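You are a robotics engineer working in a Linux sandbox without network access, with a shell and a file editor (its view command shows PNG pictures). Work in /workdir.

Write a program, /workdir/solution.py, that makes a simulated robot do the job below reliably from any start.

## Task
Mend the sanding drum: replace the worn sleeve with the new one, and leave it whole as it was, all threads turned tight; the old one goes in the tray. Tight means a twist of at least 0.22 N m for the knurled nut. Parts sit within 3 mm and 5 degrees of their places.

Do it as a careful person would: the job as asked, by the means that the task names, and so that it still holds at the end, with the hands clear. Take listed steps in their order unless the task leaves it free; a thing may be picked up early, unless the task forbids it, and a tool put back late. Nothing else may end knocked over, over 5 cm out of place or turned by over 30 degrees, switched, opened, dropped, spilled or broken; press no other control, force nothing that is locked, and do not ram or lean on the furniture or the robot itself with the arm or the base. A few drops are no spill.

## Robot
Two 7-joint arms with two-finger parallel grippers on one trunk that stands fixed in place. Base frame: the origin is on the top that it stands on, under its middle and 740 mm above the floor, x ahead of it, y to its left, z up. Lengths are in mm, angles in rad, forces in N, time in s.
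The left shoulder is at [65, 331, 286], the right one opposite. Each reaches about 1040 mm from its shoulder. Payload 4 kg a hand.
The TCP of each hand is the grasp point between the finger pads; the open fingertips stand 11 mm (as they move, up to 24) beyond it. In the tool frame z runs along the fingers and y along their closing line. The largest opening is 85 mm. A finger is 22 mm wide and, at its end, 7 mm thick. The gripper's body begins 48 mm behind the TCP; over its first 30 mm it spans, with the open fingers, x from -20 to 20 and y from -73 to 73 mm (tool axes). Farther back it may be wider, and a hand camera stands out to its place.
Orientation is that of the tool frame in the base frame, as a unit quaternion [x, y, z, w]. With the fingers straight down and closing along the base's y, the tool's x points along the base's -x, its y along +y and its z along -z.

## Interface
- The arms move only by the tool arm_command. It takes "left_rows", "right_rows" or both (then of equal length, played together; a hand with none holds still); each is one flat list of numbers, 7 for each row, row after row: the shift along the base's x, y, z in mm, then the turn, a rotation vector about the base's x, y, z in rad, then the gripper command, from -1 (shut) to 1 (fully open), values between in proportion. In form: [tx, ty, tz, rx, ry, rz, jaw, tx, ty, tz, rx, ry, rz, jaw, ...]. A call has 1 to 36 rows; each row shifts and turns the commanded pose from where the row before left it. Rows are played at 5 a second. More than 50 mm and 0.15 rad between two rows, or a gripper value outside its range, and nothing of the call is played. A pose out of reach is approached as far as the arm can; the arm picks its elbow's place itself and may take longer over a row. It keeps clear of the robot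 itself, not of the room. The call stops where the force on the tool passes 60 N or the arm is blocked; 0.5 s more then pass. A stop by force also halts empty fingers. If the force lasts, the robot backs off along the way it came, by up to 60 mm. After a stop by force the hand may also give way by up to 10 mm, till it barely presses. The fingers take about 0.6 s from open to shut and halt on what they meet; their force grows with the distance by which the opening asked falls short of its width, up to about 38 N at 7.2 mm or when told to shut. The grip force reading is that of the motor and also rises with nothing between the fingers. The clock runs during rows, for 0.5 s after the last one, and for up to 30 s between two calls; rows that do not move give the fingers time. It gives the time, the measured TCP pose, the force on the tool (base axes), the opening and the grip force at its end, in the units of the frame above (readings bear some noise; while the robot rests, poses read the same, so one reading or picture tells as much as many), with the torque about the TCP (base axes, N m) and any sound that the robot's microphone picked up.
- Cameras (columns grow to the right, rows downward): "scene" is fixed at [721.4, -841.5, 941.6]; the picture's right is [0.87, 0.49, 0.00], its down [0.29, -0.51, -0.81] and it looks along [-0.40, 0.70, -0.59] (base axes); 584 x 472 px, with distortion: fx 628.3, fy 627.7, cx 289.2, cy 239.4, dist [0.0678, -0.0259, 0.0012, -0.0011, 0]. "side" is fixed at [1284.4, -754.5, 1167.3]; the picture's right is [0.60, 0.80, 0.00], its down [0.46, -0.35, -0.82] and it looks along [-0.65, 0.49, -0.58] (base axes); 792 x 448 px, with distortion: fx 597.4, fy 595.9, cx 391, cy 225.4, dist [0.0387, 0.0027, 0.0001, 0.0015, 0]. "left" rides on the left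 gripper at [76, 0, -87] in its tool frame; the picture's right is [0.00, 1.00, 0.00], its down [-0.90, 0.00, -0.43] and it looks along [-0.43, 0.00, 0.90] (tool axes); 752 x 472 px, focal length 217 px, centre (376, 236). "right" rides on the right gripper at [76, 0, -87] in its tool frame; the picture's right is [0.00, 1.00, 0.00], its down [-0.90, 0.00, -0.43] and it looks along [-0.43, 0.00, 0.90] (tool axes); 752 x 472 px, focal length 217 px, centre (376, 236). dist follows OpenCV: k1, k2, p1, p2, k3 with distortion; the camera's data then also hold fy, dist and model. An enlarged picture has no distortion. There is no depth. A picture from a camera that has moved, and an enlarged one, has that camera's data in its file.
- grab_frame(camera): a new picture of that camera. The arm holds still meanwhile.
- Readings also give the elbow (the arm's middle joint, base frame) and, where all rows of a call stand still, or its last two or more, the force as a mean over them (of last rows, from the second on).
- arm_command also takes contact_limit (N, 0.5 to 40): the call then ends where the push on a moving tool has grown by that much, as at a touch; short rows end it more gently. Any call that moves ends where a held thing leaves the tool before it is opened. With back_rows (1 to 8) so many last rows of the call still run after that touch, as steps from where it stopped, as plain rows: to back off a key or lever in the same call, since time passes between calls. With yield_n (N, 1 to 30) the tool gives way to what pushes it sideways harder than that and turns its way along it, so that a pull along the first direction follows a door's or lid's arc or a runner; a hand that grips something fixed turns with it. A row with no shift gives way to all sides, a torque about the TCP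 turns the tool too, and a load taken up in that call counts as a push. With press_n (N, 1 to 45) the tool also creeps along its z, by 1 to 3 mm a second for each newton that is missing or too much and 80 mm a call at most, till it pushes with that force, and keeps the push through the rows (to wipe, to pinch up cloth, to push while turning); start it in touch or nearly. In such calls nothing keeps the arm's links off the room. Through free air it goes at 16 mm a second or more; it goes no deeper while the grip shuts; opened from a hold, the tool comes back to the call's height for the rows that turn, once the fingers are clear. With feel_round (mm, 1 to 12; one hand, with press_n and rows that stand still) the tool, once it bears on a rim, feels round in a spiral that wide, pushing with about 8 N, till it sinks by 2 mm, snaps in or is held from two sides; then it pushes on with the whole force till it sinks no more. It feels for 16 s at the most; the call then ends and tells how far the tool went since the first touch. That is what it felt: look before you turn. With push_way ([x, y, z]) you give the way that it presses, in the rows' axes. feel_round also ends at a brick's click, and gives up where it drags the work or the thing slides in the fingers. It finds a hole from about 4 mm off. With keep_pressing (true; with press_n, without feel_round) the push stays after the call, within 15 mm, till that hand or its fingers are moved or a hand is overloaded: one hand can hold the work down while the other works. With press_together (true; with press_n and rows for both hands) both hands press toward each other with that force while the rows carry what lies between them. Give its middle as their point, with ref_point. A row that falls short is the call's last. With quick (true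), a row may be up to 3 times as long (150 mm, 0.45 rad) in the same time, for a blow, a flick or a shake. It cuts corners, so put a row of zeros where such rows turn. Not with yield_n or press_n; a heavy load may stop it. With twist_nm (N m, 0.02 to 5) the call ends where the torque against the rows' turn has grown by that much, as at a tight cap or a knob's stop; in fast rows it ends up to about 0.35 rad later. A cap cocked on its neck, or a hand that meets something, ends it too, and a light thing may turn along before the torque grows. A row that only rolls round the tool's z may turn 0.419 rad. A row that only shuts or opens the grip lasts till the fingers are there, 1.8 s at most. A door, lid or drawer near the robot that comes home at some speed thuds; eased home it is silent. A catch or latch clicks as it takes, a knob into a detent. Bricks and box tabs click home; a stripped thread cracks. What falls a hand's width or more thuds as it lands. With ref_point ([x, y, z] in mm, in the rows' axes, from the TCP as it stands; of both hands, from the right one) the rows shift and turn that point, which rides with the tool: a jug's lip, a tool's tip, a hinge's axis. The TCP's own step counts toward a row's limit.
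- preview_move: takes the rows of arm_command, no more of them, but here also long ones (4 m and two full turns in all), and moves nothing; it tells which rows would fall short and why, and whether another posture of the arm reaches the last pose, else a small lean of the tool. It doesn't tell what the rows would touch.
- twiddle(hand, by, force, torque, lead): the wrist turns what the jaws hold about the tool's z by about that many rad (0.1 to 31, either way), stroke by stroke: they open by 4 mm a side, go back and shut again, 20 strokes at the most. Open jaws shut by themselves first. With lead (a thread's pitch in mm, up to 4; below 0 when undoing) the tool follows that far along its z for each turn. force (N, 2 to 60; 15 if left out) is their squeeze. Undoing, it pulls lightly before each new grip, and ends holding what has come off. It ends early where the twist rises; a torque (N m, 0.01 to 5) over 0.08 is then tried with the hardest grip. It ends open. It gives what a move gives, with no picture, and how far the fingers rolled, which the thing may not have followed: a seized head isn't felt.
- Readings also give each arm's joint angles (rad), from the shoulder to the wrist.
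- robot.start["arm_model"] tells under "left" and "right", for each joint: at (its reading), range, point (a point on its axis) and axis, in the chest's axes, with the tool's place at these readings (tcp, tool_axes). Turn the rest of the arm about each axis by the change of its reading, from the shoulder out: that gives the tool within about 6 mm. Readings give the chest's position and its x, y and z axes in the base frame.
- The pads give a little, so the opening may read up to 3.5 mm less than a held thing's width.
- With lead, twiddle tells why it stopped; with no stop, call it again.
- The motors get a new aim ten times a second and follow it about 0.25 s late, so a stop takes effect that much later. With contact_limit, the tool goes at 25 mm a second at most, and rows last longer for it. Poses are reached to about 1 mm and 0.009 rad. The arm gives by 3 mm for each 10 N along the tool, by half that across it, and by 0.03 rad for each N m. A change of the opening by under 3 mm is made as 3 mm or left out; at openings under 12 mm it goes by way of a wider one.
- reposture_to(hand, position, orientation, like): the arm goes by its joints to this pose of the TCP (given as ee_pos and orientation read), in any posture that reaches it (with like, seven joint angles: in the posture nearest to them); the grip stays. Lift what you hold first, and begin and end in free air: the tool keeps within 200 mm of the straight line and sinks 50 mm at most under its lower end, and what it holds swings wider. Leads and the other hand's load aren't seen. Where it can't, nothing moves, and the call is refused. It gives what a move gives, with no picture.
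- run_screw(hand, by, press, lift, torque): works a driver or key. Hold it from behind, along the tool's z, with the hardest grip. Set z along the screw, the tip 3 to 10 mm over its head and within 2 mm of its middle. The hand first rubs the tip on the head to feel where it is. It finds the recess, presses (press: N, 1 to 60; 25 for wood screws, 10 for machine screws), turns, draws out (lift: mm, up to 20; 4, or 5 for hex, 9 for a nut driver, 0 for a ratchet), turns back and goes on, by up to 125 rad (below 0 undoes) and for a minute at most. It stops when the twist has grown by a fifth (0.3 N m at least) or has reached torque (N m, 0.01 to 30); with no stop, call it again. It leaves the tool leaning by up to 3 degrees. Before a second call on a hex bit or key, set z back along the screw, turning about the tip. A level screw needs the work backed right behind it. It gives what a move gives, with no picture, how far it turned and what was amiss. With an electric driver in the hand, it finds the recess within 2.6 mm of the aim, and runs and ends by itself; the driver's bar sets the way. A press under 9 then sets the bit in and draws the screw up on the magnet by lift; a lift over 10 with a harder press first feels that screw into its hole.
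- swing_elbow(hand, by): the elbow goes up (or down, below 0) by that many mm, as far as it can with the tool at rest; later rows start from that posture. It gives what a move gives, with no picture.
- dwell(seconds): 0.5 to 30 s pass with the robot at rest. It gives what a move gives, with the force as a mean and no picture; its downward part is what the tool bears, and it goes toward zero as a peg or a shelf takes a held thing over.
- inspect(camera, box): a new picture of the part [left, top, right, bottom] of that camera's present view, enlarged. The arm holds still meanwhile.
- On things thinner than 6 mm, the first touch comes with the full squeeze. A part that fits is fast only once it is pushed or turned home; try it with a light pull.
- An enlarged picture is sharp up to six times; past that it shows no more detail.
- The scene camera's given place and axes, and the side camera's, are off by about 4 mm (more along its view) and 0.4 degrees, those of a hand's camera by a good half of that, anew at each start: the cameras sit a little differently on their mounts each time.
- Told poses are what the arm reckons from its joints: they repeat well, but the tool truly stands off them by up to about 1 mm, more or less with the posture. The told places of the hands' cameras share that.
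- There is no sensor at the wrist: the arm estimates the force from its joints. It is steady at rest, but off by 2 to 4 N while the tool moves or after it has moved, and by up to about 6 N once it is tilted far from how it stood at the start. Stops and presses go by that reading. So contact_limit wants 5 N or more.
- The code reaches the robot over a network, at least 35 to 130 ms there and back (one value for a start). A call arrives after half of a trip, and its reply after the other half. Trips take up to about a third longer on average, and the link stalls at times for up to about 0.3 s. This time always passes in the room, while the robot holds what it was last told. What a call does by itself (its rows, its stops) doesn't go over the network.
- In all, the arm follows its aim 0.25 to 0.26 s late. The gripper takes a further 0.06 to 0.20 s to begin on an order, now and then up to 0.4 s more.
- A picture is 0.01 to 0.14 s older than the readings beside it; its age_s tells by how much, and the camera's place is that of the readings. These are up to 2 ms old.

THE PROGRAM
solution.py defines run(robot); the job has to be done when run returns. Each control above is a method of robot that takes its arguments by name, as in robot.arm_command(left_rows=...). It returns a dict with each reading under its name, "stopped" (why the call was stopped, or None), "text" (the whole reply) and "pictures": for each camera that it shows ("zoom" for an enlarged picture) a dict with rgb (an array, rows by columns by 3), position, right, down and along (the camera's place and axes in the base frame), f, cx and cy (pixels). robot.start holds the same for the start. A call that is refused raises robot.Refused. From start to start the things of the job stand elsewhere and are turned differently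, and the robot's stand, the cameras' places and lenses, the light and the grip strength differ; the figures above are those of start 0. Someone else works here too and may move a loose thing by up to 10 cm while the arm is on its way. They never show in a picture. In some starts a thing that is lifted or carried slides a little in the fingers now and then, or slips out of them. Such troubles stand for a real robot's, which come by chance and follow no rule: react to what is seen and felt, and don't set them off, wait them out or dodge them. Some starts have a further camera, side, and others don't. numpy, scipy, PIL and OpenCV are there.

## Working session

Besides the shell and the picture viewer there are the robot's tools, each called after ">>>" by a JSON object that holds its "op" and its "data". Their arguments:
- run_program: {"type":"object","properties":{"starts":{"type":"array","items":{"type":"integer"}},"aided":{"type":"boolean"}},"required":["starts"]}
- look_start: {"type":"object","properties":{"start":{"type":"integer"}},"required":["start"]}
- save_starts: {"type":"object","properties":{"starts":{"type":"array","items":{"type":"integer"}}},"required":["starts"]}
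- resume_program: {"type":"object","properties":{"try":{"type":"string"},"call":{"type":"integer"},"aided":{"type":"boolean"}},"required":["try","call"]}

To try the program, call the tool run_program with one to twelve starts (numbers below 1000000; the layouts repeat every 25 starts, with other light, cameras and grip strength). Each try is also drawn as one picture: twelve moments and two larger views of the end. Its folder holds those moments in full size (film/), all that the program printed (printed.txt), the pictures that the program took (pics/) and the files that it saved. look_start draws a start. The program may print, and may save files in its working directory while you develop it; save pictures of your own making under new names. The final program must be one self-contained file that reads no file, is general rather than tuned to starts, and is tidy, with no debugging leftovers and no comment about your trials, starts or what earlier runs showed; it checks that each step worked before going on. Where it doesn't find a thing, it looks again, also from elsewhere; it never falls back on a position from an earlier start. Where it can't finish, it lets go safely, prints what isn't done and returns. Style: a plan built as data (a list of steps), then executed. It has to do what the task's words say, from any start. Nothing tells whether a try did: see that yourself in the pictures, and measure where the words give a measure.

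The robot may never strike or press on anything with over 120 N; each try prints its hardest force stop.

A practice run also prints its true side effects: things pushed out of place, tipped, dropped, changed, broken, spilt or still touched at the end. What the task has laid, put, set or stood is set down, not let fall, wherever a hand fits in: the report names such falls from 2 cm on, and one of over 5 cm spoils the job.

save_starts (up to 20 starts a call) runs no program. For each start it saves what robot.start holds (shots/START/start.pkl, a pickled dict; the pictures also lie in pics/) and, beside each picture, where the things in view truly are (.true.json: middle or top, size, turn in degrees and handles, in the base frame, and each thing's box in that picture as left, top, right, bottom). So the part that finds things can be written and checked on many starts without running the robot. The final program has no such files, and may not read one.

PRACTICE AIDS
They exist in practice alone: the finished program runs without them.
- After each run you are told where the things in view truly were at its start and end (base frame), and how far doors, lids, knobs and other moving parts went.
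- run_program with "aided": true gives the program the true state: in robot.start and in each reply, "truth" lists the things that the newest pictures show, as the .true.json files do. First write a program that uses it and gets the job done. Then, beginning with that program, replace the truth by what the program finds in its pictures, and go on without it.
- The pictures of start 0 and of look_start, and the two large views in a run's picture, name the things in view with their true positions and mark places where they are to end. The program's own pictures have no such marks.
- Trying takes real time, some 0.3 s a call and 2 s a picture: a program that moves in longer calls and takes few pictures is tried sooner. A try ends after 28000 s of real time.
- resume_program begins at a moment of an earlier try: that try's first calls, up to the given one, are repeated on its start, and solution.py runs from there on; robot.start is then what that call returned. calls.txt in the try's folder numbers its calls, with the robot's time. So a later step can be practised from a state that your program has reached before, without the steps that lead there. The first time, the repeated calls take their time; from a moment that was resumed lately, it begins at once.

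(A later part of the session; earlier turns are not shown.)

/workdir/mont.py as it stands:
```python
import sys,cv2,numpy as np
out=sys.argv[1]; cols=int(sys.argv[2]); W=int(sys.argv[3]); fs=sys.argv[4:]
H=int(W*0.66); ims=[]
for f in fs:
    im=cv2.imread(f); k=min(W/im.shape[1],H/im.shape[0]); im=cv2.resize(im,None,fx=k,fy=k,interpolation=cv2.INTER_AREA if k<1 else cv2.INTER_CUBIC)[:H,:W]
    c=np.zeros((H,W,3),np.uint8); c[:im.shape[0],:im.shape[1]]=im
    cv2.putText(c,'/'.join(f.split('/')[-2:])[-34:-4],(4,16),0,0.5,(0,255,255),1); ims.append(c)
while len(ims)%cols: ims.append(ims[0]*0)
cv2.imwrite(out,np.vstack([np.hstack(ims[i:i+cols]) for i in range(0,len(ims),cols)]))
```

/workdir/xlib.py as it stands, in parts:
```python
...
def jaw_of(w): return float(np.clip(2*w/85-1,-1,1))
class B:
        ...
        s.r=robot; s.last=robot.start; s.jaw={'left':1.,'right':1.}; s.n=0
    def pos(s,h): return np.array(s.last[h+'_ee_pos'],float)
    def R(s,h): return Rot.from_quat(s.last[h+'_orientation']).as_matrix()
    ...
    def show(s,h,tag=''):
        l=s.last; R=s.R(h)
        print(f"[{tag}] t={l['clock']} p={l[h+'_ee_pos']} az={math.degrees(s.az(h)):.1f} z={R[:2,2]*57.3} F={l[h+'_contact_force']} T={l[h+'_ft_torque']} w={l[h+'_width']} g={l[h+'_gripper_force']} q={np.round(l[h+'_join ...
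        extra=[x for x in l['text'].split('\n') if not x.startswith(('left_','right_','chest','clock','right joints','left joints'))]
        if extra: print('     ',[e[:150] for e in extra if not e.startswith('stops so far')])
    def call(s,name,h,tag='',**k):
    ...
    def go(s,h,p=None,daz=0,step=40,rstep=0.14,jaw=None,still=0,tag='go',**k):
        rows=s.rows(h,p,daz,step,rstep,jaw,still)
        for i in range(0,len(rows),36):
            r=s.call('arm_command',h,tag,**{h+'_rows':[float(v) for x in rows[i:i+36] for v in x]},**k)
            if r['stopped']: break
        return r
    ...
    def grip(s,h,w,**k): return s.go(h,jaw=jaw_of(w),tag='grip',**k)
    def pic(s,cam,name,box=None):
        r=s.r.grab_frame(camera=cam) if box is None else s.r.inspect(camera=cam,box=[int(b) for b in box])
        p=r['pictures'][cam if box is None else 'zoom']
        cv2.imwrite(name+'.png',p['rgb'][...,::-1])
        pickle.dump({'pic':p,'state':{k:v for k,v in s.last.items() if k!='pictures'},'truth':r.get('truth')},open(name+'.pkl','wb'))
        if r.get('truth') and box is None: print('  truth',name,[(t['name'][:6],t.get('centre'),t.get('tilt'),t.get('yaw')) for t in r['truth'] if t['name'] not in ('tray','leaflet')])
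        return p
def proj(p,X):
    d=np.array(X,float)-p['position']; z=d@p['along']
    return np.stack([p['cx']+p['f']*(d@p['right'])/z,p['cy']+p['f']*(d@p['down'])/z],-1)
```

View /workdir/v/a.png

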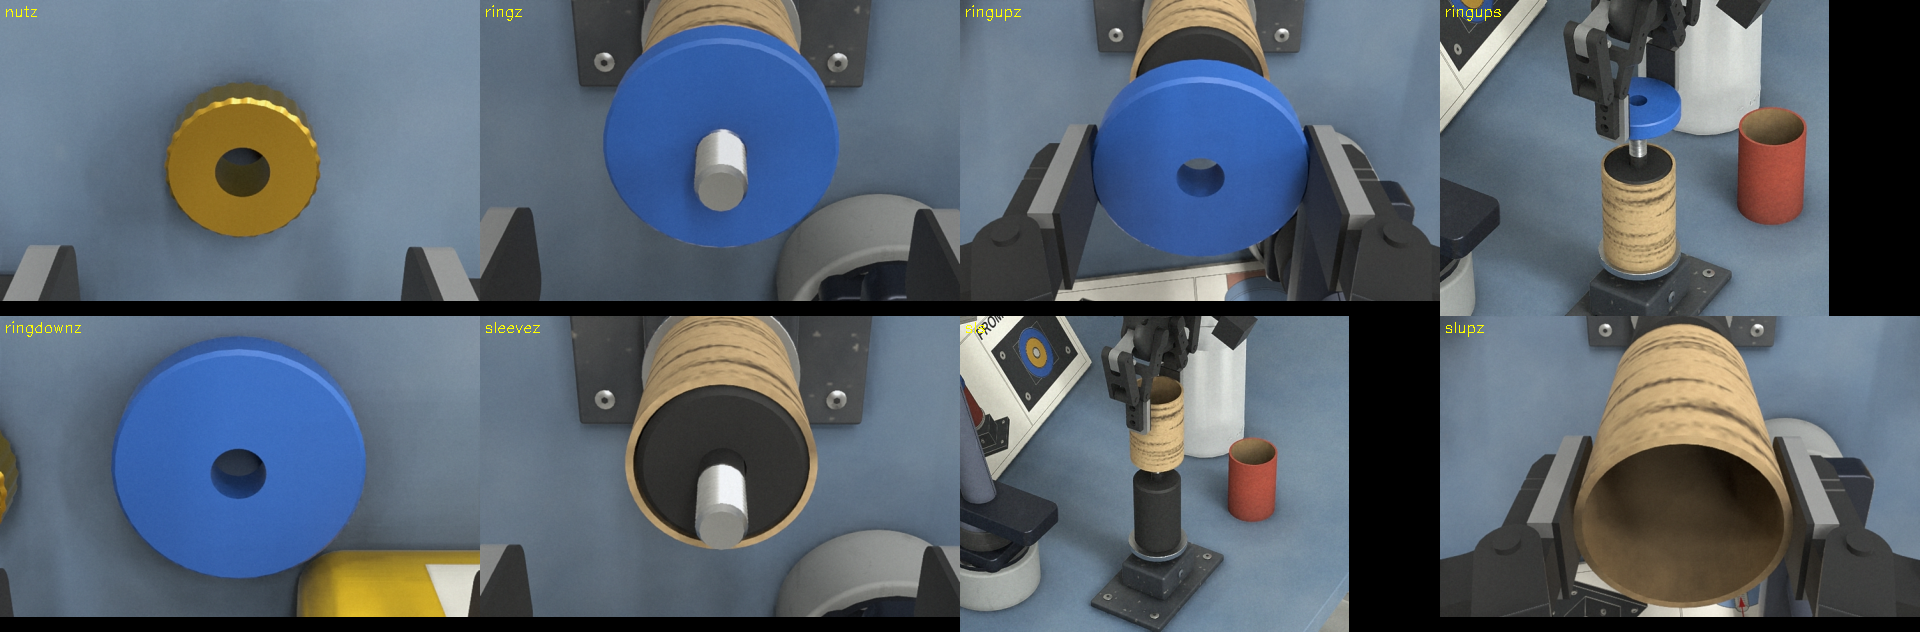

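```bash
cd /workdir; tail -1 runs/008_start0/calls.txt; cat > e1.py <<'E'
def run(robot):
    b=B(robot); h='right'; b.jaw[h]=jaw_of(48)
    def look(n,X,w=100):
        p=b.pic(h,n); u,v=proj(p,X); b.pic(h,n+'z',[u-w,v-.7*w,u+w,v+.7*w])
    b.go(h,[150,80,250])
    b.go(h,[168,-150,250])
    b.go(h,[168,-150,90])
    b.go(h,[168,-150,60],step=5,contact_limit=6)
    b.grip(h,70)
    b.go(h,[168,-150,200])
    look('tray',[168,-150,40],80)
    b.go(h,[150,80,260])
    look('core',[150,80,140],60)
    b.go(h,[172,237,260])
    b.go(h,[172,237,120])
    look('new',[172,237,60],80)
    b.go(h,[172,237,67],step=15)
    b.grip(h,47)
    b.go(h,[172,237,250])
    look('newheld',b.pos(h)-[0,0,10],110)
    b.go(h,[150,80,250])
    for dx in [4,3,2,1,0]:
        b.go(h,[150+dx,80,210],step=15)
        b.go(h,[150+dx,80,180],step=3,contact_limit=7,tag='try %d'%dx)
        b.pic(h,'t')
    b.go(h,[150,80,120],step=5,contact_limit=10,tag='down')
    b.pic(h,'t')
    b.grip(h,72)
    b.go(h,[150,80,200])
    look('on',[150,80,140],70)
E
python3 - <<'E'
s=open('xlib.py').read()
s=s.replace("{[e[:150] for","{[e[:150] for").replace("not e.startswith('stops so far')","not e.startswith('stops so far') and 'changed by as much' not in e").replace("if extra: print('     ',[e[:150] for e in extra if not e.startswith('stops so far') and 'changed by as much' not in e])","extra=[e[:170] for e in extra if not e.startswith('stops so far') and 'changed by as much' not in e]\n        if extra: print('     ',extra)")
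s=s.replace("[(t['name'][:6],t.get('centre'),t.get('tilt'),t.get('yaw')) for t in r['truth'] if t['name'] not in ('tray','leaflet')])","[(t['name'][:3],*[int(c) for c in t.get('centre')],t.get('tilt'),t.get('yaw')) for t in r['truth'] if t['name'] not in ('tray','leaflet') and s.changed(t)])")
s=s.replace("    def pos(s,h)","    def changed(s,t):\n        k=(t['centre'],t['tilt'],t['yaw']); c=s.seen.get(t['name'])!=k; s.seen[t['name']]=k; return c\n    def pos(s,h)").replace("s.n=0","s.n=0; s.seen={}")
open('xlib.py','w').write(s)
E
cat xlib.py e1.py > solution.py
```

```text
130 288.1 s inspect
```

>>> {"op": "resume_program", "data": {"try": "008_start0", "call": 130, "aided": true}}

```text
start 0: the program ran to its end; ended at 338 s after 42 calls; force stops 0; side effects: none; picture: runs/009_start0/film.png
truly, at the start (base frame, mm): new sleeve middle [172.0, 237.0, 37.0], turned 87.0 degrees; guide ring middle [150.0, 80.0, 139.0], turned 90.0 degrees; knurled nut middle [150.0, 80.0, 153.0], turned 90.0 degrees; worn sleeve middle [150.0, 80.0, 95.0], turned 90.0 degrees; tray top [140.0, -190.0, 4.0], turned 90.0 degrees
truly, at the end (base frame, mm): rubber core middle [150.0, 80.0, 96.0], turned 90.0 degrees; new sleeve middle [150.0, 80.0, 95.0], turned 87.0 degrees; guide ring middle [230.0, -100.0, 6.0], turned 90.0 degrees; knurled nut middle [229.0, -30.0, 9.0], turned 155.0 degrees; worn sleeve middle [170.0, -149.0, 41.0], turned 90.0 degrees; tray top [139.0, -191.0, 4.0], turned 90.0 degrees; tray middle [139.0, -191.0, 20.0], turned 90.0 degrees; leaflet middle [-196.0, 167.0, 133.0], turned 99.0 degrees
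, 87.0)]
[go] t=314.7 p=[150.6, 80.3, 249.2] az=-0.0 z=[-0.23 -0.46] F=[-0.6, 0.1, 0.2] T=[0.01, -0.08, -0.07] w=50.8 g=13.6 q=[ 1.4  0.3  0.1  1.7 -0.   1.2 -1.3] 
[go] t=316.1 p=[153.8, 80.7, 209.8] az=-0.0 z=[-0.23 -0.46] F=[-1.4, 1.0, 0.8] T=[-0.09, -0.32, -0.1] w=50.8 g=14.3 q=[ 1.4  0.4  0.1  1.7 -0.   1.  -1.3] 
[try 4] t=317.8 p=[154.3, 81.1, 202.0] az=-0.0 z=[-0.23 -0.46] F=[-2.4, -0.1, 1.2] T=[0.16, -0.39, -0.18] w=50.8 g=13.9 q=[ 1.4  0.4  0.1  1.7 -0.   1.  -1.3] STOP
  truth t [('new', 154, 81, 171, 1, 87.0)]
[go] t=319.6 p=[152.3, 77.9, 209.9] az=-0.0 z=[-0.23 -0.46] F=[-1.2, -0.1, -1.1] T=[0.06, -0.16, -0.19] w=50.8 g=14.2 q=[ 1.4  0.4  0.1  1.7 -0.   1.  -1.3] 
[try 3] t=321.1 p=[152.2, 78.8, 201.0] az=-0.0 z=[-0.23 -0.46] F=[-1.6, 0.0, 1.0] T=[0.04, -0.13, -0.04] w=50.8 g=14.0 q=[ 1.4  0.4  0.1  1.8 -0.   1.  -1.3] STOP
  truth t [('new', 152, 78, 170, 1, 87.0)]
[go] t=322.1 p=[152.0, 80.3, 210.9] az=0.1 z=[-0.23 -0.34] F=[-1.6, -0.2, -2.0] T=[0.13, -0.22, -0.05] w=50.8 g=13.9 q=[ 1.4  0.4  0.1  1.7 -0.   1.1 -1.3] 
[try 2] t=324.0 p=[152.3, 80.5, 198.7] az=-0.0 z=[-0.23 -0.34] F=[0.3, -0.4, 2.0] T=[0.27, 0.1, -0.04] w=50.8 g=13.7 q=[ 1.4  0.4  0.1  1.8 -0.   1.  -1.3] STOP
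  truth t [('new', 152, 80, 168, 2, 87.0)]
[go] t=325.0 p=[150.7, 79.2, 210.2] az=0.1 z=[-0.23 -0.46] F=[0.3, 0.2, -1.9] T=[0.02, 0.03, -0.14] w=50.8 g=13.6 q=[ 1.4  0.4  0.1  1.7 -0.   1.  -1.3] 
[try 1] t=327.8 p=[150.9, 80.5, 180.4] az=0.1 z=[-0.23 -0.46] F=[-1.5, -0.8, 1.9] T=[0.15, -0.27, 0.02] w=50.8 g=14.1 q=[ 1.4  0.4  0.1  1.8 -0.   1.  -1.3] 
  truth t [('new', 151, 80, 149, 2, 87.0)]
[go] t=329.0 p=[150.1, 80.5, 210.3] az=-0.0 z=[-0.23 -0.34] F=[-1.0, -0.2, -1.1] T=[-0.01, -0.17, -0.09] w=50.8 g=14.0 q=[ 1.4  0.4  0.1  1.7 -0.   1.  -1.3] 
[try 0] t=331.8 p=[149.8, 80.3, 178.9] az=-0.0 z=[-0.23 -0.46] F=[-1.2, 0.2, 1.3] T=[0.11, -0.09, -0.17] w=50.8 g=14.3 q=[ 1.4  0.4  0.1  1.8 -0.   1.  -1.3] 
  truth t [('new', 150, 80, 148, 1, 87.0)]
[down] t=335.3 p=[149.7, 80.4, 125.5] az=-0.0 z=[-0.23 -0.46] F=[-1.2, -0.7, 0.9] T=[0.1, -0.22, 0.05] w=50.8 g=13.7 q=[ 1.4  0.5  0.1  1.9 -0.   0.8 -1.3] STOP
  truth t [('new', 150, 80, 95, 0, 87.0)]
[grip] t=336.7 p=[149.7, 80.4, 125.6] az=-0.0 z=[-0.23 -0.46] F=[-1.1, -0.7, 1.0] T=[0.11, -0.22, 0.06] w=72.0 g=0.0 q=[ 1.4  0.5  0.1  1.9 -0.   0.8 -1.3] 
[go] t=337.7 p=[150.2, 79.3, 200.5] az=-0.0 z=[-0.23 -0.34] F=[-2.1, 0.5, -0.5] T=[-0.13, -0.35, -0.16] w=72.0 g=0.0 q=[ 1.4  0.4  0.1  1.8 -0.   1.  -1.3] 
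  truth on []
```

```bash
cd /workdir; cd $(ls -d runs/* | tail -1); cut -c1-260 printed.txt | head -22; tail -1 calls.txt; python3 ../../mont.py ../../v/a.png 3 480 trayz.png corez.png newz.png newheldz.png onz.png new.png
```

```text
[go] t=287.8 p=[150.6, 79.7, 249.7] az=0.0 z=[0.   0.11] F=[-0.6, -0.2, -1.1] T=[0.06, -0.04, -0.04] w=50.8 g=9.3 q=[ 1.3  0.3 -0.1  1.7  0.   1.2 -1.4] 
[go] t=289.6 p=[167.4, -150.2, 249.8] az=0.0 z=[-0.11  0.34] F=[-1.3, 0.0, 0.0] T=[0.05, -0.14, -0.01] w=50.8 g=9.9 q=[ 1.1 -0.2  0.   2.2  0.   1.1 -1. ] 
[go] t=292.8 p=[168.3, -150.5, 90.6] az=0.0 z=[ 0.   -0.23] F=[-0.5, -1.5, 0.2] T=[0.38, -0.2, -0.06] w=50.8 g=10.0 q=[ 0.6  0.3 -0.5  2.5  0.4  0.4 -1.4] 
[go] t=294.9 p=[168.9, -148.2, 73.7] az=-0.0 z=[-0.23 -0.23] F=[-0.9, -0.4, 0.1] T=[0.11, -0.2, -0.2] w=50.8 g=9.9 q=[ 0.1  0.9 -1.5  2.5  1.2  1.  -2.5] 
      ['right hand out of reach, approached as far as the arm can: row 5 (row 5: joint 4 at its end (1 is at the shoulder); short by 5.0 mm and 0.0 rad)']
[grip] t=296.2 p=[168.9, -148.3, 73.6] az=-0.0 z=[-0.23 -0.34] F=[-0.6, -0.4, 0.0] T=[0.1, -0.18, -0.2] w=70.4 g=0.0 q=[ 0.1  0.9 -1.5  2.5  1.2  1.  -2.5] 
[go] t=297.6 p=[168.4, -150.1, 200.0] az=-0.0 z=[-0.11 -0.23] F=[-0.6, -1.3, 1.8] T=[0.3, -0.16, -0.34] w=70.4 g=0.1 q=[-0.2  0.8 -2.   2.3  0.7  1.3 -2.2] 
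  truth tray [('rub', 150, 80, 96, 0, 90.0), ('new', 172, 237, 37, 0, 87.0), ('gui', 230, -100, 6, 0, 90.0), ('knu', 229, -30, 9, 0, 155.0), ('wor', 170, -149, 41, 0, 90.0)]
[go] t=299.8 p=[149.5, 80.8, 259.5] az=-0.0 z=[-0.23 -0.69] F=[-1.1, -0.7, 0.8] T=[0.18, -0.24, -0.18] w=70.4 g=0.1 q=[ 0.6  0.8 -1.5  1.6  0.8  1.5 -2.1] 
  truth core []
[go] t=301.3 p=[162.7, 175.1, 259.7] az=0.1 z=[-0.23 -0.57] F=[0.0, -1.2, 1.1] T=[0.23, -0.11, -0.03] w=70.4 g=0.0 q=[ 0.8  0.9 -1.4  1.3  0.9  1.6 -2. ] 
      ['right hand out of reach, approached as far as the arm can: row 3 (row 3: the arm would meet the other arm; short by 23.0 mm and 0.0 rad)']
[go] t=302.2 p=[163.4, 174.7, 258.8] az=-0.0 z=[-0.23 -0.46] F=[0.6, -0.9, 2.0] T=[0.17, -0.04, -0.01] w=70.4 g=0.1 q=[ 0.8  0.9 -1.4  1.3  0.9  1.6 -2. ] 
      ['right hand out of reach, approached as far as the arm can: row 1 (row 1: the arm would meet the other arm; short by 37.0 mm and 0.0 rad)']
  truth new []
[go] t=308.5 p=[171.6, 237.1, 68.6] az=0.1 z=[-0.23 -0.46] F=[-1.2, 0.3, 1.1] T=[-0.07, -0.31, -0.07] w=70.4 g=0.0 q=[ 1.3  0.9 -0.1  1.3  0.1  1.  -1.4] 
[grip] t=310.2 p=[171.6, 237.5, 68.9] az=-0.0 z=[-0.23 -0.46] F=[-1.6, -0.5, 0.7] T=[0.01, -0.36, -0.06] w=50.8 g=13.4 q=[ 1.3  0.9 -0.1  1.3  0.1  1.  -1.4] 
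[go] t=311.6 p=[171.6, 237.0, 158.4] az=-0.0 z=[-0.23 -0.46] F=[-0.7, -0.7, -1.0] T=[0.08, -0.05, -0.15] w=50.8 g=14.0 q=[ 1.3  0.8 -0.1  1.2  0.   1.2 -1.4] 
      ['right hand out of reach, approached as far as the arm can: row 3 (row 3: the arm would meet the other arm; short by 20.0 mm and 0.0 rad)']
  truth newheld [('new', 172, 237, 127, 0, 87.0)]
[go] t=314.7 p=[150.6, 80.3, 249.2] az=-0.0 z=[-0.23 -0.46] F=[-0.6, 0.1, 0.2] T=[0.01, -0.08, -0.07] w=50.8 g=13.6 q=[ 1.4  0.3  0.1  1.7 -0.   1.2 -1.3] 
[go] t=316.1 p=[153.8, 80.7, 209.8] az=-0.0 z=[-0.23 -0.46] F=[-1.4, 1.0, 0.8] T=[-0.09, -0.32, -0.1] w=50.8 g=14.3 q=[ 1.4  0.4  0.1  1.7 -0.   1.  -1.3] 
172 338.0 s inspect
```

View /workdir/v/a.png

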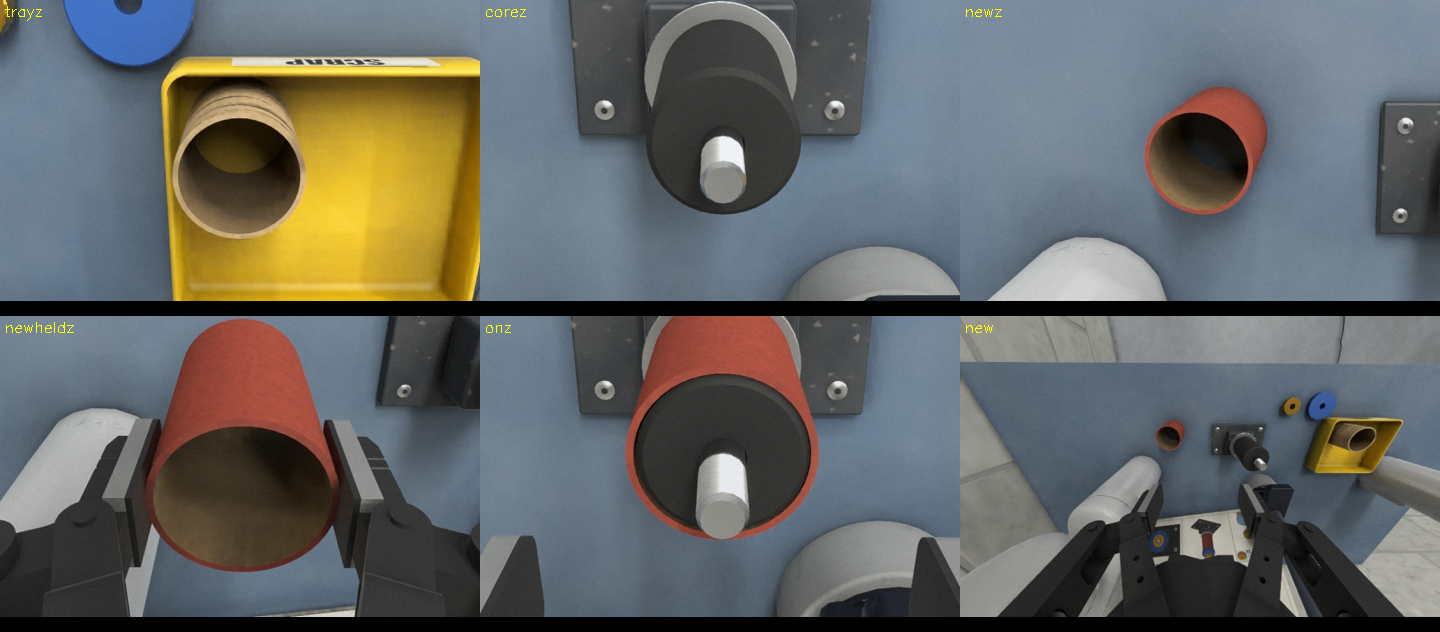

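```bash
cd /workdir; cat > e1.py <<'E'
def run(robot):
    b=B(robot); h='right'; b.jaw[h]=jaw_of(72)
    def look(n,X,w=100):
        p=b.pic(h,n); u,v=proj(p,X); b.pic(h,n+'z',[u-w,v-.7*w,u+w,v+.7*w])
    b.go(h,[230,-100,200],tag='')
    b.go(h,[230,-100,50])
    b.go(h,[230,-100,22],step=10)
    b.grip(h,0)
    b.go(h,[230,-100,220])
    b.go(h,[150,80,220])
    for dx in [3,2,1.5,1,0]:
        b.go(h,[150+dx,80,192],step=15)
        b.go(h,[150+dx,80,175],step=3,contact_limit=7,tag='try %d'%dx)
        b.pic(h,'t')
    b.go(h,[150,80,145],step=5,contact_limit=10,tag='down')
    b.grip(h,72)
    b.go(h,[150,80,200],jaw=jaw_of(55))
    b.pic(h,'t')
    b.go(h,[229,-30,200])
    b.go(h,[229,-30,50])
    b.go(h,[229,-30,26],step=10)
    b.grip(h,0)
    b.go(h,[229,-30,220])
    b.go(h,[150,80,220])
    look('nutheld',b.pos(h)-[0,0,20],60)
    for dx in [3,2,1,0]:
        b.go(h,[150+dx,80,195],step=15)
        b.go(h,[150+dx,80,175],step=3,contact_limit=7,tag='try %d'%dx)
        b.pic(h,'t')
    look('nuton',b.pos(h)-[0,0,20],60)
E
cat xlib.py e1.py > solution.py
```

```text
(no output)
```

>>> {"op": "resume_program", "data": {"try": "009_start0", "call": 172, "aided": true}}

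```text
start 0: the program ran to its end; ended at 390 s after 47 calls; force stops 0; side effects: drum guide is still touched; picture: runs/010_start0/film.png
truly, at the start (base frame, mm): new sleeve middle [172.0, 237.0, 37.0], turned 87.0 degrees; guide ring middle [150.0, 80.0, 139.0], turned 90.0 degrees; knurled nut middle [150.0, 80.0, 153.0], turned 90.0 degrees; worn sleeve middle [150.0, 80.0, 95.0], turned 90.0 degrees; tray top [140.0, -190.0, 4.0], turned 90.0 degrees
truly, at the end (base frame, mm): rubber core middle [150.0, 80.0, 96.0], turned 90.0 degrees; new sleeve middle [150.0, 80.0, 95.0], turned 87.0 degrees; guide ring middle [150.0, 80.0, 169.0], turned 90.0 degrees; knurled nut middle [229.0, -30.0, 9.0], turned 155.0 degrees; worn sleeve middle [169.0, -149.0, 41.0], turned 90.0 degrees; tray top [139.0, -191.0, 4.0], turned 90.0 degrees; tray middle [139.0, -191.0, 20.0], turned 90.0 degrees; leaflet middle [-196.0, 167.0, 133.0], turned 99.0 degrees
8 -0.   1.  -1.3] 
  truth t [('gui', 150, 79, 179, 1, 90.0)]
[go] t=369.5 p=[229.3, -30.1, 199.3] az=-0.0 z=[-0.34 -0.23] F=[-1.5, -1.2, -0.9] T=[0.22, -0.19, -0.05] w=58.0 g=9.3 q=[ 1.1  0.2  0.1  2.  -0.   0.9 -1. ] 
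[go] t=370.9 p=[228.5, -30.1, 50.1] az=-0.0 z=[-0.34 -0.46] F=[-1.2, 0.2, 0.3] T=[0.1, -0.24, -0.04] w=58.0 g=9.6 q=[ 1.1  0.5  0.   2.2 -0.1  0.4 -1. ] 
[go] t=372.2 p=[229.1, -29.8, 29.1] az=-0.0 z=[-0.23 -0.34] F=[-2.6, -1.7, 9.4] T=[0.28, -0.32, -0.09] w=58.0 g=9.8 q=[ 1.1  0.6  0.   2.2 -0.1  0.4 -1. ] 
[grip] t=373.7 p=[229.1, -29.8, 29.0] az=-0.1 z=[-0.23 -0.34] F=[-2.3, -1.3, 7.8] T=[0.25, -0.31, -0.09] w=57.6 g=34.7 q=[ 1.1  0.6  0.   2.2 -0.1  0.4 -1. ] 
[go] t=375.3 p=[229.4, -29.8, 217.4] az=-0.0 z=[-0.11 -0.34] F=[-1.6, 0.4, 0.4] T=[0.13, -0.19, -0.21] w=57.6 g=34.8 q=[ 1.1  0.2  0.1  2.  -0.   1.  -1. ] 
[go] t=376.8 p=[149.4, 79.8, 219.4] az=-0.0 z=[-0.11 -0.46] F=[-2.5, 0.2, 0.3] T=[0.06, -0.32, 0.1] w=57.6 g=34.3 q=[ 1.4  0.4  0.   1.7 -0.   1.1 -1.3] 
  truth nutheld [('gui', 149, 80, 213, 0, 90.0)]
[go] t=378.1 p=[153.1, 80.4, 195.7] az=-0.1 z=[-0.23 -0.34] F=[-1.3, -1.5, 1.7] T=[0.26, -0.22, -0.09] w=57.6 g=34.6 q=[ 1.4  0.4  0.   1.8 -0.   1.  -1.3] 
[try 3] t=380.2 p=[153.6, 80.1, 175.3] az=-0.0 z=[-0.23 -0.23] F=[-0.7, 0.1, 2.8] T=[0.2, -0.11, -0.09] w=57.6 g=35.1 q=[ 1.4  0.4  0.   1.8 -0.   0.9 -1.3] 
  truth t [('gui', 154, 80, 169, 0, 90.0)]
[go] t=381.4 p=[151.5, 79.8, 194.4] az=-0.0 z=[-0.23 -0.34] F=[-0.1, 0.0, -0.4] T=[0.07, -0.21, -0.19] w=57.6 g=34.4 q=[ 1.4  0.4  0.   1.8 -0.   1.  -1.3] 
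[try 2] t=383.4 p=[152.1, 80.0, 174.6] az=-0.0 z=[-0.23 -0.23] F=[-2.1, -0.3, 1.5] T=[0.25, -0.26, -0.03] w=57.6 g=34.4 q=[ 1.4  0.4  0.   1.8 -0.   0.9 -1.3] 
  truth t [('gui', 152, 80, 169, 0, 90.0)]
[go] t=384.6 p=[151.3, 79.1, 194.9] az=-0.0 z=[-0.11 -0.23] F=[0.2, -0.5, 0.5] T=[0.11, -0.18, -0.17] w=57.6 g=34.7 q=[ 1.4  0.4  0.   1.8 -0.   1.  -1.3] 
[try 1] t=386.6 p=[151.5, 79.9, 175.3] az=-0.0 z=[-0.23 -0.34] F=[-1.5, -1.2, -1.2] T=[0.2, -0.37, 0.02] w=57.6 g=34.5 q=[ 1.4  0.4  0.   1.8 -0.   0.9 -1.3] 
  truth t [('gui', 151, 80, 169, 0, 90.0)]
[go] t=387.8 p=[149.7, 80.7, 195.1] az=-0.0 z=[-0.23 -0.34] F=[-0.2, 0.4, -0.7] T=[0.09, -0.28, -0.13] w=57.6 g=34.3 q=[ 1.4  0.4  0.   1.8 -0.   1.  -1.3] 
[try 0] t=389.9 p=[150.0, 80.1, 174.6] az=-0.0 z=[-0.23 -0.34] F=[-0.6, 0.5, 1.1] T=[0.08, -0.2, -0.06] w=57.6 g=34.5 q=[ 1.4  0.4  0.   1.8 -0.   0.9 -1.3] 
  truth t [('gui', 150, 80, 169, 0, 90.0)]
  truth nuton []
```

```bash
cd /workdir; cd $(ls -d runs/* | tail -1); cut -c1-260 printed.txt | grep -v '^\[go' | sed 's/ q=\[.*\]//' | head -16; tail -1 calls.txt
```

```text
[arm_command] t=340.4 p=[230.2, -99.8, 200.1] az=0.1 z=[-0.23 -0.34] F=[-1.5, -0.6, 0.6] T=[0.11, -0.48, -0.23] w=72.0 g=0.1 
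[grip] t=345.0 p=[229.4, -100.0, 21.6] az=-0.0 z=[-0.23 -0.34] F=[-0.7, -0.9, 1.0] T=[0.01, -0.15, 0.02] w=58.0 g=37.3 
[try 3] t=352.4 p=[153.2, 80.2, 185.0] az=-0.0 z=[-0.23 -0.34] F=[0.9, 1.0, 1.1] T=[-0.17, 0.0, -0.01] w=58.0 g=37.8 STOP
  truth t [('rub', 150, 80, 96, 0, 90.0), ('new', 150, 80, 95, 0, 87.0), ('gui', 154, 80, 169, 1, 90.0), ('knu', 229, -30, 9, 0, 155.0), ('wor', 169, -149, 41, 0, 90.0)]
[try 2] t=355.1 p=[151.3, 80.4, 183.7] az=-0.0 z=[-0.34 -0.34] F=[-2.3, -0.7, 2.1] T=[0.02, -0.28, -0.21] w=58.0 g=38.1 STOP
  truth t [('gui', 152, 80, 168, 2, 90.0)]
[try 1] t=357.9 p=[151.1, 80.3, 183.6] az=-0.0 z=[-0.34 -0.34] F=[-3.3, 0.2, -0.1] T=[-0.08, -0.23, -0.19] w=58.0 g=37.5 STOP
  truth t [('gui', 151, 80, 168, 2, 90.0)]
[try 1] t=360.7 p=[150.3, 79.8, 174.6] az=-0.0 z=[-0.34 -0.34] F=[-2.1, -1.1, 2.1] T=[0.48, 0.02, -0.19] w=58.0 g=38.0 
  truth t [('gui', 151, 79, 159, 2, 90.0)]
[try 0] t=363.7 p=[149.8, 80.8, 174.9] az=-0.0 z=[-0.23 -0.46] F=[-0.8, -1.0, 0.1] T=[0.23, -0.14, -0.08] w=58.0 g=37.4 
  truth t [('gui', 150, 80, 159, 2, 90.0)]
[down] t=365.8 p=[149.5, 80.1, 154.9] az=-0.0 z=[-0.23 -0.46] F=[-1.0, -1.9, 1.8] T=[0.21, -0.24, -0.31] w=58.0 g=37.9 STOP
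[grip] t=366.9 p=[149.5, 80.0, 154.8] az=-0.0 z=[-0.23 -0.46] F=[-0.9, -1.5, 0.7] T=[0.22, -0.19, -0.28] w=72.0 g=0.0 
  truth t [('gui', 150, 79, 179, 1, 90.0)]
[grip] t=373.7 p=[229.1, -29.8, 29.0] az=-0.1 z=[-0.23 -0.34] F=[-2.3, -1.3, 7.8] T=[0.25, -0.31, -0.09] w=57.6 g=34.7 
219 390.3 s inspect
```

```bash
cd /workdir; grep " 366.9" runs/010_start0/calls.txt; cat > e1.py <<'E'
def run(robot):
    b=B(robot); h='right'; b.jaw[h]=jaw_of(72)
    def look(n,X,w=100):
        p=b.pic(h,n); u,v=proj(p,X); b.pic(h,n+'z',[u-w,v-.7*w,u+w,v+.7*w])
    b.go(h,[150,80,200])
    b.go(h,[229,-30,200],jaw=jaw_of(55))
    b.go(h,[229,-30,50])
    b.go(h,[229,-30,26],step=10)
    b.grip(h,0)
    b.go(h,[229,-30,220])
    b.go(h,[150,80,220])
    look('nutheld',b.pos(h)-[0,0,20],60)
    for dx in [3,2,1.5,1,0]:
        b.go(h,[150+dx,80,195],step=15)
        b.go(h,[150+dx,80,175],step=3,contact_limit=7,tag='try %d'%dx)
        b.pic(h,'t')
    look('nuton',b.pos(h)-[0,0,20],60)
E
cat xlib.py e1.py > solution.py
```

```text
195 366.9 s arm_command
```

>>> {"op": "resume_program", "data": {"try": "010_start0", "call": 195, "aided": true}}

```text
start 0: the program ran to its end; ended at 391 s after 26 calls; force stops 0; side effects: drum nut is still touched; picture: runs/011_start0/film.png
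truly, at the start (base frame, mm): new sleeve middle [172.0, 237.0, 37.0], turned 87.0 degrees; guide ring middle [150.0, 80.0, 139.0], turned 90.0 degrees; knurled nut middle [150.0, 80.0, 153.0], turned 90.0 degrees; worn sleeve middle [150.0, 80.0, 95.0], turned 90.0 degrees; tray top [140.0, -190.0, 4.0], turned 90.0 degrees
truly, at the end (base frame, mm): rubber core middle [150.0, 80.0, 96.0], turned 90.0 degrees; new sleeve middle [150.0, 80.0, 95.0], turned 87.0 degrees; guide ring middle [150.0, 80.0, 139.0], turned 90.0 degrees; knurled nut middle [151.0, 79.0, 172.0], turned 158.0 degrees; worn sleeve middle [169.0, -149.0, 41.0], turned 90.0 degrees; tray top [139.0, -191.0, 4.0], turned 90.0 degrees; tray middle [139.0, -191.0, 20.0], turned 90.0 degrees; leaflet middle [-196.0, 167.0, 133.0], turned 99.0 degrees
.0 q=[ 1.1  0.6  0.   2.2 -0.1  0.4 -1. ] 
[grip] t=373.7 p=[228.5, -29.9, 26.5] az=-0.0 z=[-0.23 -0.34] F=[-2.1, 0.3, 0.7] T=[0.1, -0.27, -0.03] w=35.6 g=37.2 q=[ 1.1  0.6  0.   2.2 -0.1  0.4 -1. ] 
[go] t=375.5 p=[229.5, -30.2, 220.4] az=-0.0 z=[-0.23 -0.34] F=[-1.3, -0.5, 0.0] T=[0.31, -0.15, -0.26] w=35.6 g=38.0 q=[ 1.1  0.2  0.1  1.9 -0.   1.  -1. ] 
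[go] t=376.9 p=[148.9, 81.2, 219.0] az=-0.0 z=[-0.11 -0.57] F=[-2.1, 1.4, 0.1] T=[-0.07, -0.39, 0.01] w=35.6 g=37.7 q=[ 1.4  0.4  0.   1.7 -0.   1.1 -1.3] 
  truth nutheld [('rub', 150, 80, 96, 0, 90.0), ('new', 150, 80, 95, 0, 87.0), ('gui', 150, 80, 139, 0, 90.0), ('knu', 150, 81, 202, 1, 155.0), ('wor', 169, -149, 41, 0, 90.0)]
[go] t=378.3 p=[153.7, 79.3, 195.8] az=-0.0 z=[-0.23 -0.46] F=[-1.2, -0.1, 1.0] T=[0.02, -0.26, -0.09] w=35.6 g=36.9 q=[ 1.4  0.4  0.   1.8 -0.   1.  -1.3] 
[try 3] t=379.9 p=[154.0, 79.6, 189.3] az=-0.0 z=[-0.23 -0.46] F=[-0.5, -0.1, 1.8] T=[0.0, -0.09, -0.01] w=35.6 g=37.4 q=[ 1.4  0.4  0.   1.8 -0.   1.  -1.3] STOP
  truth t [('knu', 154, 79, 172, 2, 156.0)]
[go] t=380.9 p=[151.3, 80.5, 195.6] az=-0.0 z=[-0.23 -0.46] F=[-1.0, 0.1, -1.2] T=[0.13, -0.25, -0.09] w=35.6 g=37.4 q=[ 1.4  0.4  0.   1.8 -0.   1.  -1.3] 
[try 2] t=382.5 p=[151.5, 79.8, 189.2] az=-0.0 z=[-0.23 -0.46] F=[-1.5, 0.1, 1.7] T=[0.05, -0.26, -0.08] w=35.6 g=37.0 q=[ 1.4  0.4  0.   1.8 -0.   1.  -1.3] STOP
  truth t [('knu', 152, 80, 172, 2, 156.0)]
[go] t=383.5 p=[151.8, 80.1, 195.2] az=-0.0 z=[-0.23 -0.34] F=[-0.9, 0.2, -1.0] T=[0.1, -0.25, -0.11] w=35.6 g=37.0 q=[ 1.4  0.4  0.   1.8 -0.   1.  -1.3] 
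[try 1] t=385.0 p=[151.7, 80.1, 189.2] az=-0.0 z=[-0.23 -0.34] F=[-1.4, -0.8, 1.6] T=[0.14, -0.34, -0.05] w=35.6 g=37.0 q=[ 1.4  0.4  0.   1.8 -0.   1.  -1.3] STOP
  truth t []
[go] t=386.0 p=[151.3, 80.4, 195.4] az=-0.0 z=[-0.23 -0.34] F=[-2.5, -0.4, -1.4] T=[0.18, -0.48, -0.12] w=35.6 g=37.6 q=[ 1.4  0.4  0.   1.8 -0.   1.  -1.3] 
[try 1] t=388.1 p=[149.8, 80.4, 181.3] az=-0.0 z=[-0.23 -0.34] F=[-2.5, -1.0, 0.8] T=[0.25, -0.38, -0.09] w=35.6 g=36.8 q=[ 1.4  0.4  0.   1.8 -0.   1.  -1.3] STOP
  truth t [('knu', 150, 80, 164, 0, 158.0)]
[go] t=389.2 p=[150.9, 79.3, 194.9] az=-0.0 z=[-0.23 -0.34] F=[-2.3, -0.4, -0.5] T=[0.09, -0.36, -0.08] w=35.6 g=36.5 q=[ 1.4  0.4  0.   1.8 -0.   1.  -1.3] 
[try 0] t=390.8 p=[151.0, 79.1, 188.7] az=-0.0 z=[-0.34 -0.34] F=[-3.3, 0.0, 0.9] T=[0.21, -0.37, -0.04] w=35.6 g=36.2 q=[ 1.4  0.4  0.   1.8 -0.   1.  -1.3] STOP
  truth t [('knu', 151, 79, 172, 0, 158.0)]
  truth nuton []
```

```bash
cd /workdir; cd $(ls -d runs/* | tail -1); tail -1 calls.txt;  python3 ../../mont.py ../../v/a.png 2 480 nutheldz.png nutonz.png
```

```text
221 391.2 s inspect
```

View /workdir/v/a.png

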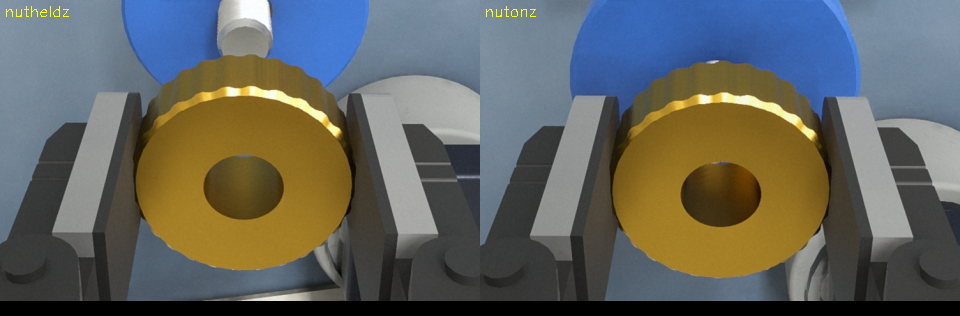

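```bash
cd /workdir; cat > e1.py <<'E'
def run(robot):
    b=B(robot); h='right'; b.jaw[h]=-1
    b.go(h,still=2,press_n=10,feel_round=3,tag='feel')
    b.pic(h,'t')
    show=b.show
    for i in range(20):
        b.show=lambda *a:None
        r=b.go(h,b.pos(h)+[0,0,-0.44*4/3],daz=-math.pi*2/3,rstep=.2,tag='turn',twist_nm=0.3)
        show(h,'turn'); b.pic(h,'s')
        if r['stopped']: break
        b.grip(h,46)
        b.go(h,daz=math.pi*2/3,rstep=.4,tag='back')
        b.grip(h,0)
        if i==17: break
E
cat xlib.py e1.py > solution.py
```

```text
(no output)
```

>>> {"op": "resume_program", "data": {"try": "011_start0", "call": 221, "aided": true}}

```text
start 0: the program ran to its end; ended at 506 s after 64 calls; force stops 0; side effects: drum guide is still touched; drum nut is still touched; picture: runs/012_start0/film.png
truly, at the start (base frame, mm): new sleeve middle [172.0, 237.0, 37.0], turned 87.0 degrees; guide ring middle [150.0, 80.0, 139.0], turned 90.0 degrees; knurled nut middle [150.0, 80.0, 153.0], turned 90.0 degrees; worn sleeve middle [150.0, 80.0, 95.0], turned 90.0 degrees; tray top [140.0, -190.0, 4.0], turned 90.0 degrees
truly, at the end (base frame, mm): new sleeve middle [150.0, 80.0, 95.0], turned 87.0 degrees; guide ring middle [150.0, 80.0, 139.0], turned 83.0 degrees; knurled nut middle [150.0, 80.0, 157.0], turned 108.0 degrees; worn sleeve middle [169.0, -149.0, 41.0], turned 90.0 degrees; tray top [139.0, -191.0, 4.0], turned 90.0 degrees; tray middle [139.0, -191.0, 20.0], turned 90.0 degrees; leaflet middle [-196.0, 167.0, 133.0], turned 99.0 degrees
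('knu', 150, 80, 163, 0, -79.0)]
[turn] t=420.4 p=[150.0, 80.3, 176.7] az=-122.1 z=[-0.59  0.59] F=[0.8, 1.8, 2.4] T=[-0.03, -0.2, -0.21] w=34.8 g=37.7 q=[ 1.9  0.5  0.8  1.8 -0.4  1.  -3.1] 
  truth s [('knu', 150, 80, 162, 0, 161.0)]
[turn] t=429.4 p=[149.4, 79.4, 175.6] az=-122.2 z=[-0.52  0.24] F=[-2.2, -6.0, 3.5] T=[0.16, -0.42, -0.25] w=34.8 g=37.9 q=[ 1.9  0.5  0.8  1.8 -0.4  1.  -3.1] 
  truth s [('knu', 150, 80, 162, 0, 41.0)]
[turn] t=438.8 p=[149.5, 79.3, 174.2] az=-122.3 z=[-0.62  0.18] F=[-1.6, -3.3, 0.8] T=[-0.26, -0.13, -0.24] w=34.8 g=37.7 q=[ 1.9  0.5  0.8  1.8 -0.4  1.  -3.1] 
  truth s [('knu', 150, 80, 161, 0, -79.0)]
[turn] t=447.6 p=[149.8, 79.9, 173.6] az=-122.2 z=[-0.68  0.28] F=[-1.8, -2.4, 2.7] T=[-0.05, -0.09, -0.14] w=34.8 g=36.5 q=[ 1.9  0.5  0.8  1.8 -0.4  1.  -3.1] 
  truth s [('knu', 150, 80, 161, 0, 161.0)]
[turn] t=455.6 p=[149.6, 79.4, 172.3] az=-122.4 z=[-0.79  0.48] F=[-1.6, -4.4, 3.2] T=[-0.05, 0.09, -0.07] w=34.8 g=37.2 q=[ 1.9  0.5  0.8  1.8 -0.4  1.  -3.1] 
  truth s [('knu', 150, 80, 160, 0, 41.0)]
[turn] t=465.9 p=[149.6, 79.3, 171.0] az=-122.1 z=[-0.73  0.38] F=[-1.9, -3.7, 2.3] T=[0.06, -0.06, -0.2] w=34.8 g=37.4 q=[ 1.9  0.5  0.8  1.8 -0.4  1.  -3.1] 
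  truth s [('knu', 150, 80, 159, 0, -79.0)]
[turn] t=474.2 p=[149.4, 79.3, 170.0] az=-122.4 z=[-0.52  0.24] F=[-1.9, -3.7, 1.3] T=[0.2, -0.22, -0.19] w=34.8 g=37.9 q=[ 1.9  0.5  0.8  1.8 -0.4  1.  -3.1] 
  truth s [('knu', 150, 80, 159, 0, 161.0)]
[turn] t=481.9 p=[149.6, 79.3, 169.2] az=-122.4 z=[-0.73  0.38] F=[-1.5, -2.3, 2.9] T=[0.03, -0.1, -0.12] w=34.8 g=38.1 q=[ 1.9  0.5  0.8  1.8 -0.4  1.  -3.1] 
  truth s [('knu', 150, 80, 158, 0, 41.0)]
[turn] t=490.0 p=[149.8, 79.7, 168.3] az=-122.1 z=[-0.48  0.39] F=[-2.7, -4.0, 2.1] T=[0.08, -0.15, -0.1] w=34.8 g=38.2 q=[ 1.9  0.5  0.8  1.8 -0.4  1.  -3.1] 
  truth s [('gui', 150, 80, 139, 0, 87.0), ('knu', 150, 80, 158, 0, -78.0)]
[turn] t=498.5 p=[149.4, 79.3, 168.3] az=-122.1 z=[-0.42  0.29] F=[-0.4, -4.8, 5.3] T=[0.15, -0.03, -0.06] w=34.4 g=37.4 q=[ 1.9  0.5  0.8  1.8 -0.4  1.  -3.1] 
  truth s [('gui', 150, 79, 139, 0, 84.0), ('knu', 150, 80, 157, 0, 163.0)]
[turn] t=505.6 p=[150.3, 79.8, 168.5] az=-57.1 z=[-0.31 -0.09] F=[-1.7, -0.2, 0.9] T=[0.17, -0.2, -0.08] w=34.4 g=37.7 q=[ 1.   0.5 -0.4  1.8  0.2  0.9 -2.6] STOP
      ['stopped in row 6 (right hand): the torque grew by the amount asked; the commanded pose is now the measured one']
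  truth s [('gui', 150, 80, 139, 0, 83.0), ('knu', 150, 80, 157, 0, 108.0)]
```

```bash
cd /workdir; cd $(ls -d runs/* | tail -1); cut -c1-260 printed.txt | sed 's/ q=\[.*\]//' | head -16; tail -1 calls.txt
```

```text
[feel] t=399.6 p=[150.1, 80.3, 179.4] az=-2.1 z=[-0.02 -0.92] F=[-2.2, -0.3, 1.1] T=[0.18, -0.33, -0.06] w=35.2 g=35.2 STOP
      ['the right tool went since the first touch: [0.1, 0.1, -1.5]', 'stopped in row 3 (right hand): it sank and bears again, or is held from two sides; the commanded pose is now the measured one']
  truth t [('new', 150, 80, 95, 0, 87.0), ('gui', 150, 80, 139, 0, 90.0), ('knu', 150, 80, 164, 0, 159.0), ('wor', 169, -149, 41, 0, 90.0)]
[turn] t=403.1 p=[149.4, 79.5, 178.9] az=-122.2 z=[-0.88  0.17] F=[-1.6, -4.0, 1.3] T=[0.28, -0.21, -0.24] w=34.8 g=34.2 
  truth s [('knu', 150, 80, 163, 0, 40.0)]
[turn] t=411.3 p=[149.9, 79.5, 177.6] az=-122.0 z=[-0.68  0.28] F=[-2.5, -1.6, 2.0] T=[-0.17, -0.21, -0.13] w=34.8 g=37.8 
  truth s [('knu', 150, 80, 163, 0, -79.0)]
[turn] t=420.4 p=[150.0, 80.3, 176.7] az=-122.1 z=[-0.59  0.59] F=[0.8, 1.8, 2.4] T=[-0.03, -0.2, -0.21] w=34.8 g=37.7 
  truth s [('knu', 150, 80, 162, 0, 161.0)]
[turn] t=429.4 p=[149.4, 79.4, 175.6] az=-122.2 z=[-0.52  0.24] F=[-2.2, -6.0, 3.5] T=[0.16, -0.42, -0.25] w=34.8 g=37.9 
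  truth s [('knu', 150, 80, 162, 0, 41.0)]
[turn] t=438.8 p=[149.5, 79.3, 174.2] az=-122.3 z=[-0.62  0.18] F=[-1.6, -3.3, 0.8] T=[-0.26, -0.13, -0.24] w=34.8 g=37.7 
  truth s [('knu', 150, 80, 161, 0, -79.0)]
[turn] t=447.6 p=[149.8, 79.9, 173.6] az=-122.2 z=[-0.68  0.28] F=[-1.8, -2.4, 2.7] T=[-0.05, -0.09, -0.14] w=34.8 g=36.5 
  truth s [('knu', 150, 80, 161, 0, 161.0)]
[turn] t=455.6 p=[149.6, 79.4, 172.3] az=-122.4 z=[-0.79  0.48] F=[-1.6, -4.4, 3.2] T=[-0.05, 0.09, -0.07] w=34.8 g=37.2 
285 505.7 s grab_frame
```

```bash
cd /workdir; cat > geo.py <<'E'
import pickle,numpy as np,cv2,math
from scipy.spatial.transform import Rotation as Rot
def load(s): return pickle.load(open(f'shots/{s}/start.pkl','rb'))
def proj(p,X):
    d=np.array(X,float)-p['position']; z=d@p['along']; x=(d@p['right'])/z; y=(d@p['down'])/z
    if 'dist' in p:
        k1,k2,p1,p2,k3=p['dist']; r=x*x+y*y; g=1+k1*r+k2*r*r+k3*r**3
        x,y=x*g+2*p1*x*y+p2*(r+2*x*x),y*g+p1*(r+2*y*y)+2*p2*x*y
    return np.stack([p['cx']+p['f']*x,p['cy']+p.get('fy',p['f'])*y],-1)
def plane_view(p,o,u,v,W,H,k=1):
    a,b=np.meshgrid(np.arange(W*k)/k,np.arange(H*k)/k)
    X=np.array(o)+a[...,None]*np.array(u)+b[...,None]*np.array(v)
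    uv=proj(p,X).astype(np.float32); im=cv2.remap(p['rgb'],uv[...,0],uv[...,1],cv2.INTER_CUBIC)
    im[(X-p['position'])@p['along']<1]=0
    return im[...,::-1].copy()
E
python3 - <<'E'
from geo import *
ims=[]
for s,c in [(7,'scene'),(21,'scene'),(14,'scene'),(0,'side')]:
    p=load(s)['pictures'][c]
    im=plane_view(p,[-400,0,1000],[1,0,0],[0,0,-1],560,1020,1)
    for x in range(-400,200,100): cv2.line(im,(x+400,0),(x+400,1020),(0,255,255),1); cv2.putText(im,str(x),(x+402,12),0,.4,(0,0,255))
    for z in range(0,1000,100): cv2.line(im,(0,1000-z),(560,1000-z),(0,255,255),1); cv2.putText(im,str(z),(2,998-z),0,.4,(0,0,255))
    ims.append(im)
cv2.imwrite('v/a.png',cv2.resize(np.hstack(ims),None,fx=.75,fy=.75,interpolation=cv2.INTER_AREA))
ims=[]
for s,c in [(0,'side'),(7,'scene'),(10,'side'),(13,'side')]:
    p=load(s)['pictures'][c]
    im=plane_view(p,[900,1000,0],[0,-1,0],[-1,0,0],2000,1600,.25 if 0 else 1)
    im=cv2.resize(im,None,fx=.25,fy=.25,interpolation=cv2.INTER_AREA)
    for x in range(-600,900,200): cv2.line(im,(0,(900-x)//4),(500,(900-x)//4),(0,255,255),1); cv2.putText(im,str(x),(2,(900-x)//4),0,.4,(0,0,255))
    for y in range(-800,1000,200): cv2.line(im,((1000-y)//4,0),((1000-y)//4,400),(0,255,255),1); cv2.putText(im,str(y),((1000-y)//4,12),0,.4,(0,0,255))
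    ims.append(im)
cv2.imwrite('v/b.png',np.hstack(ims))
E
```

```text
(no output)
```

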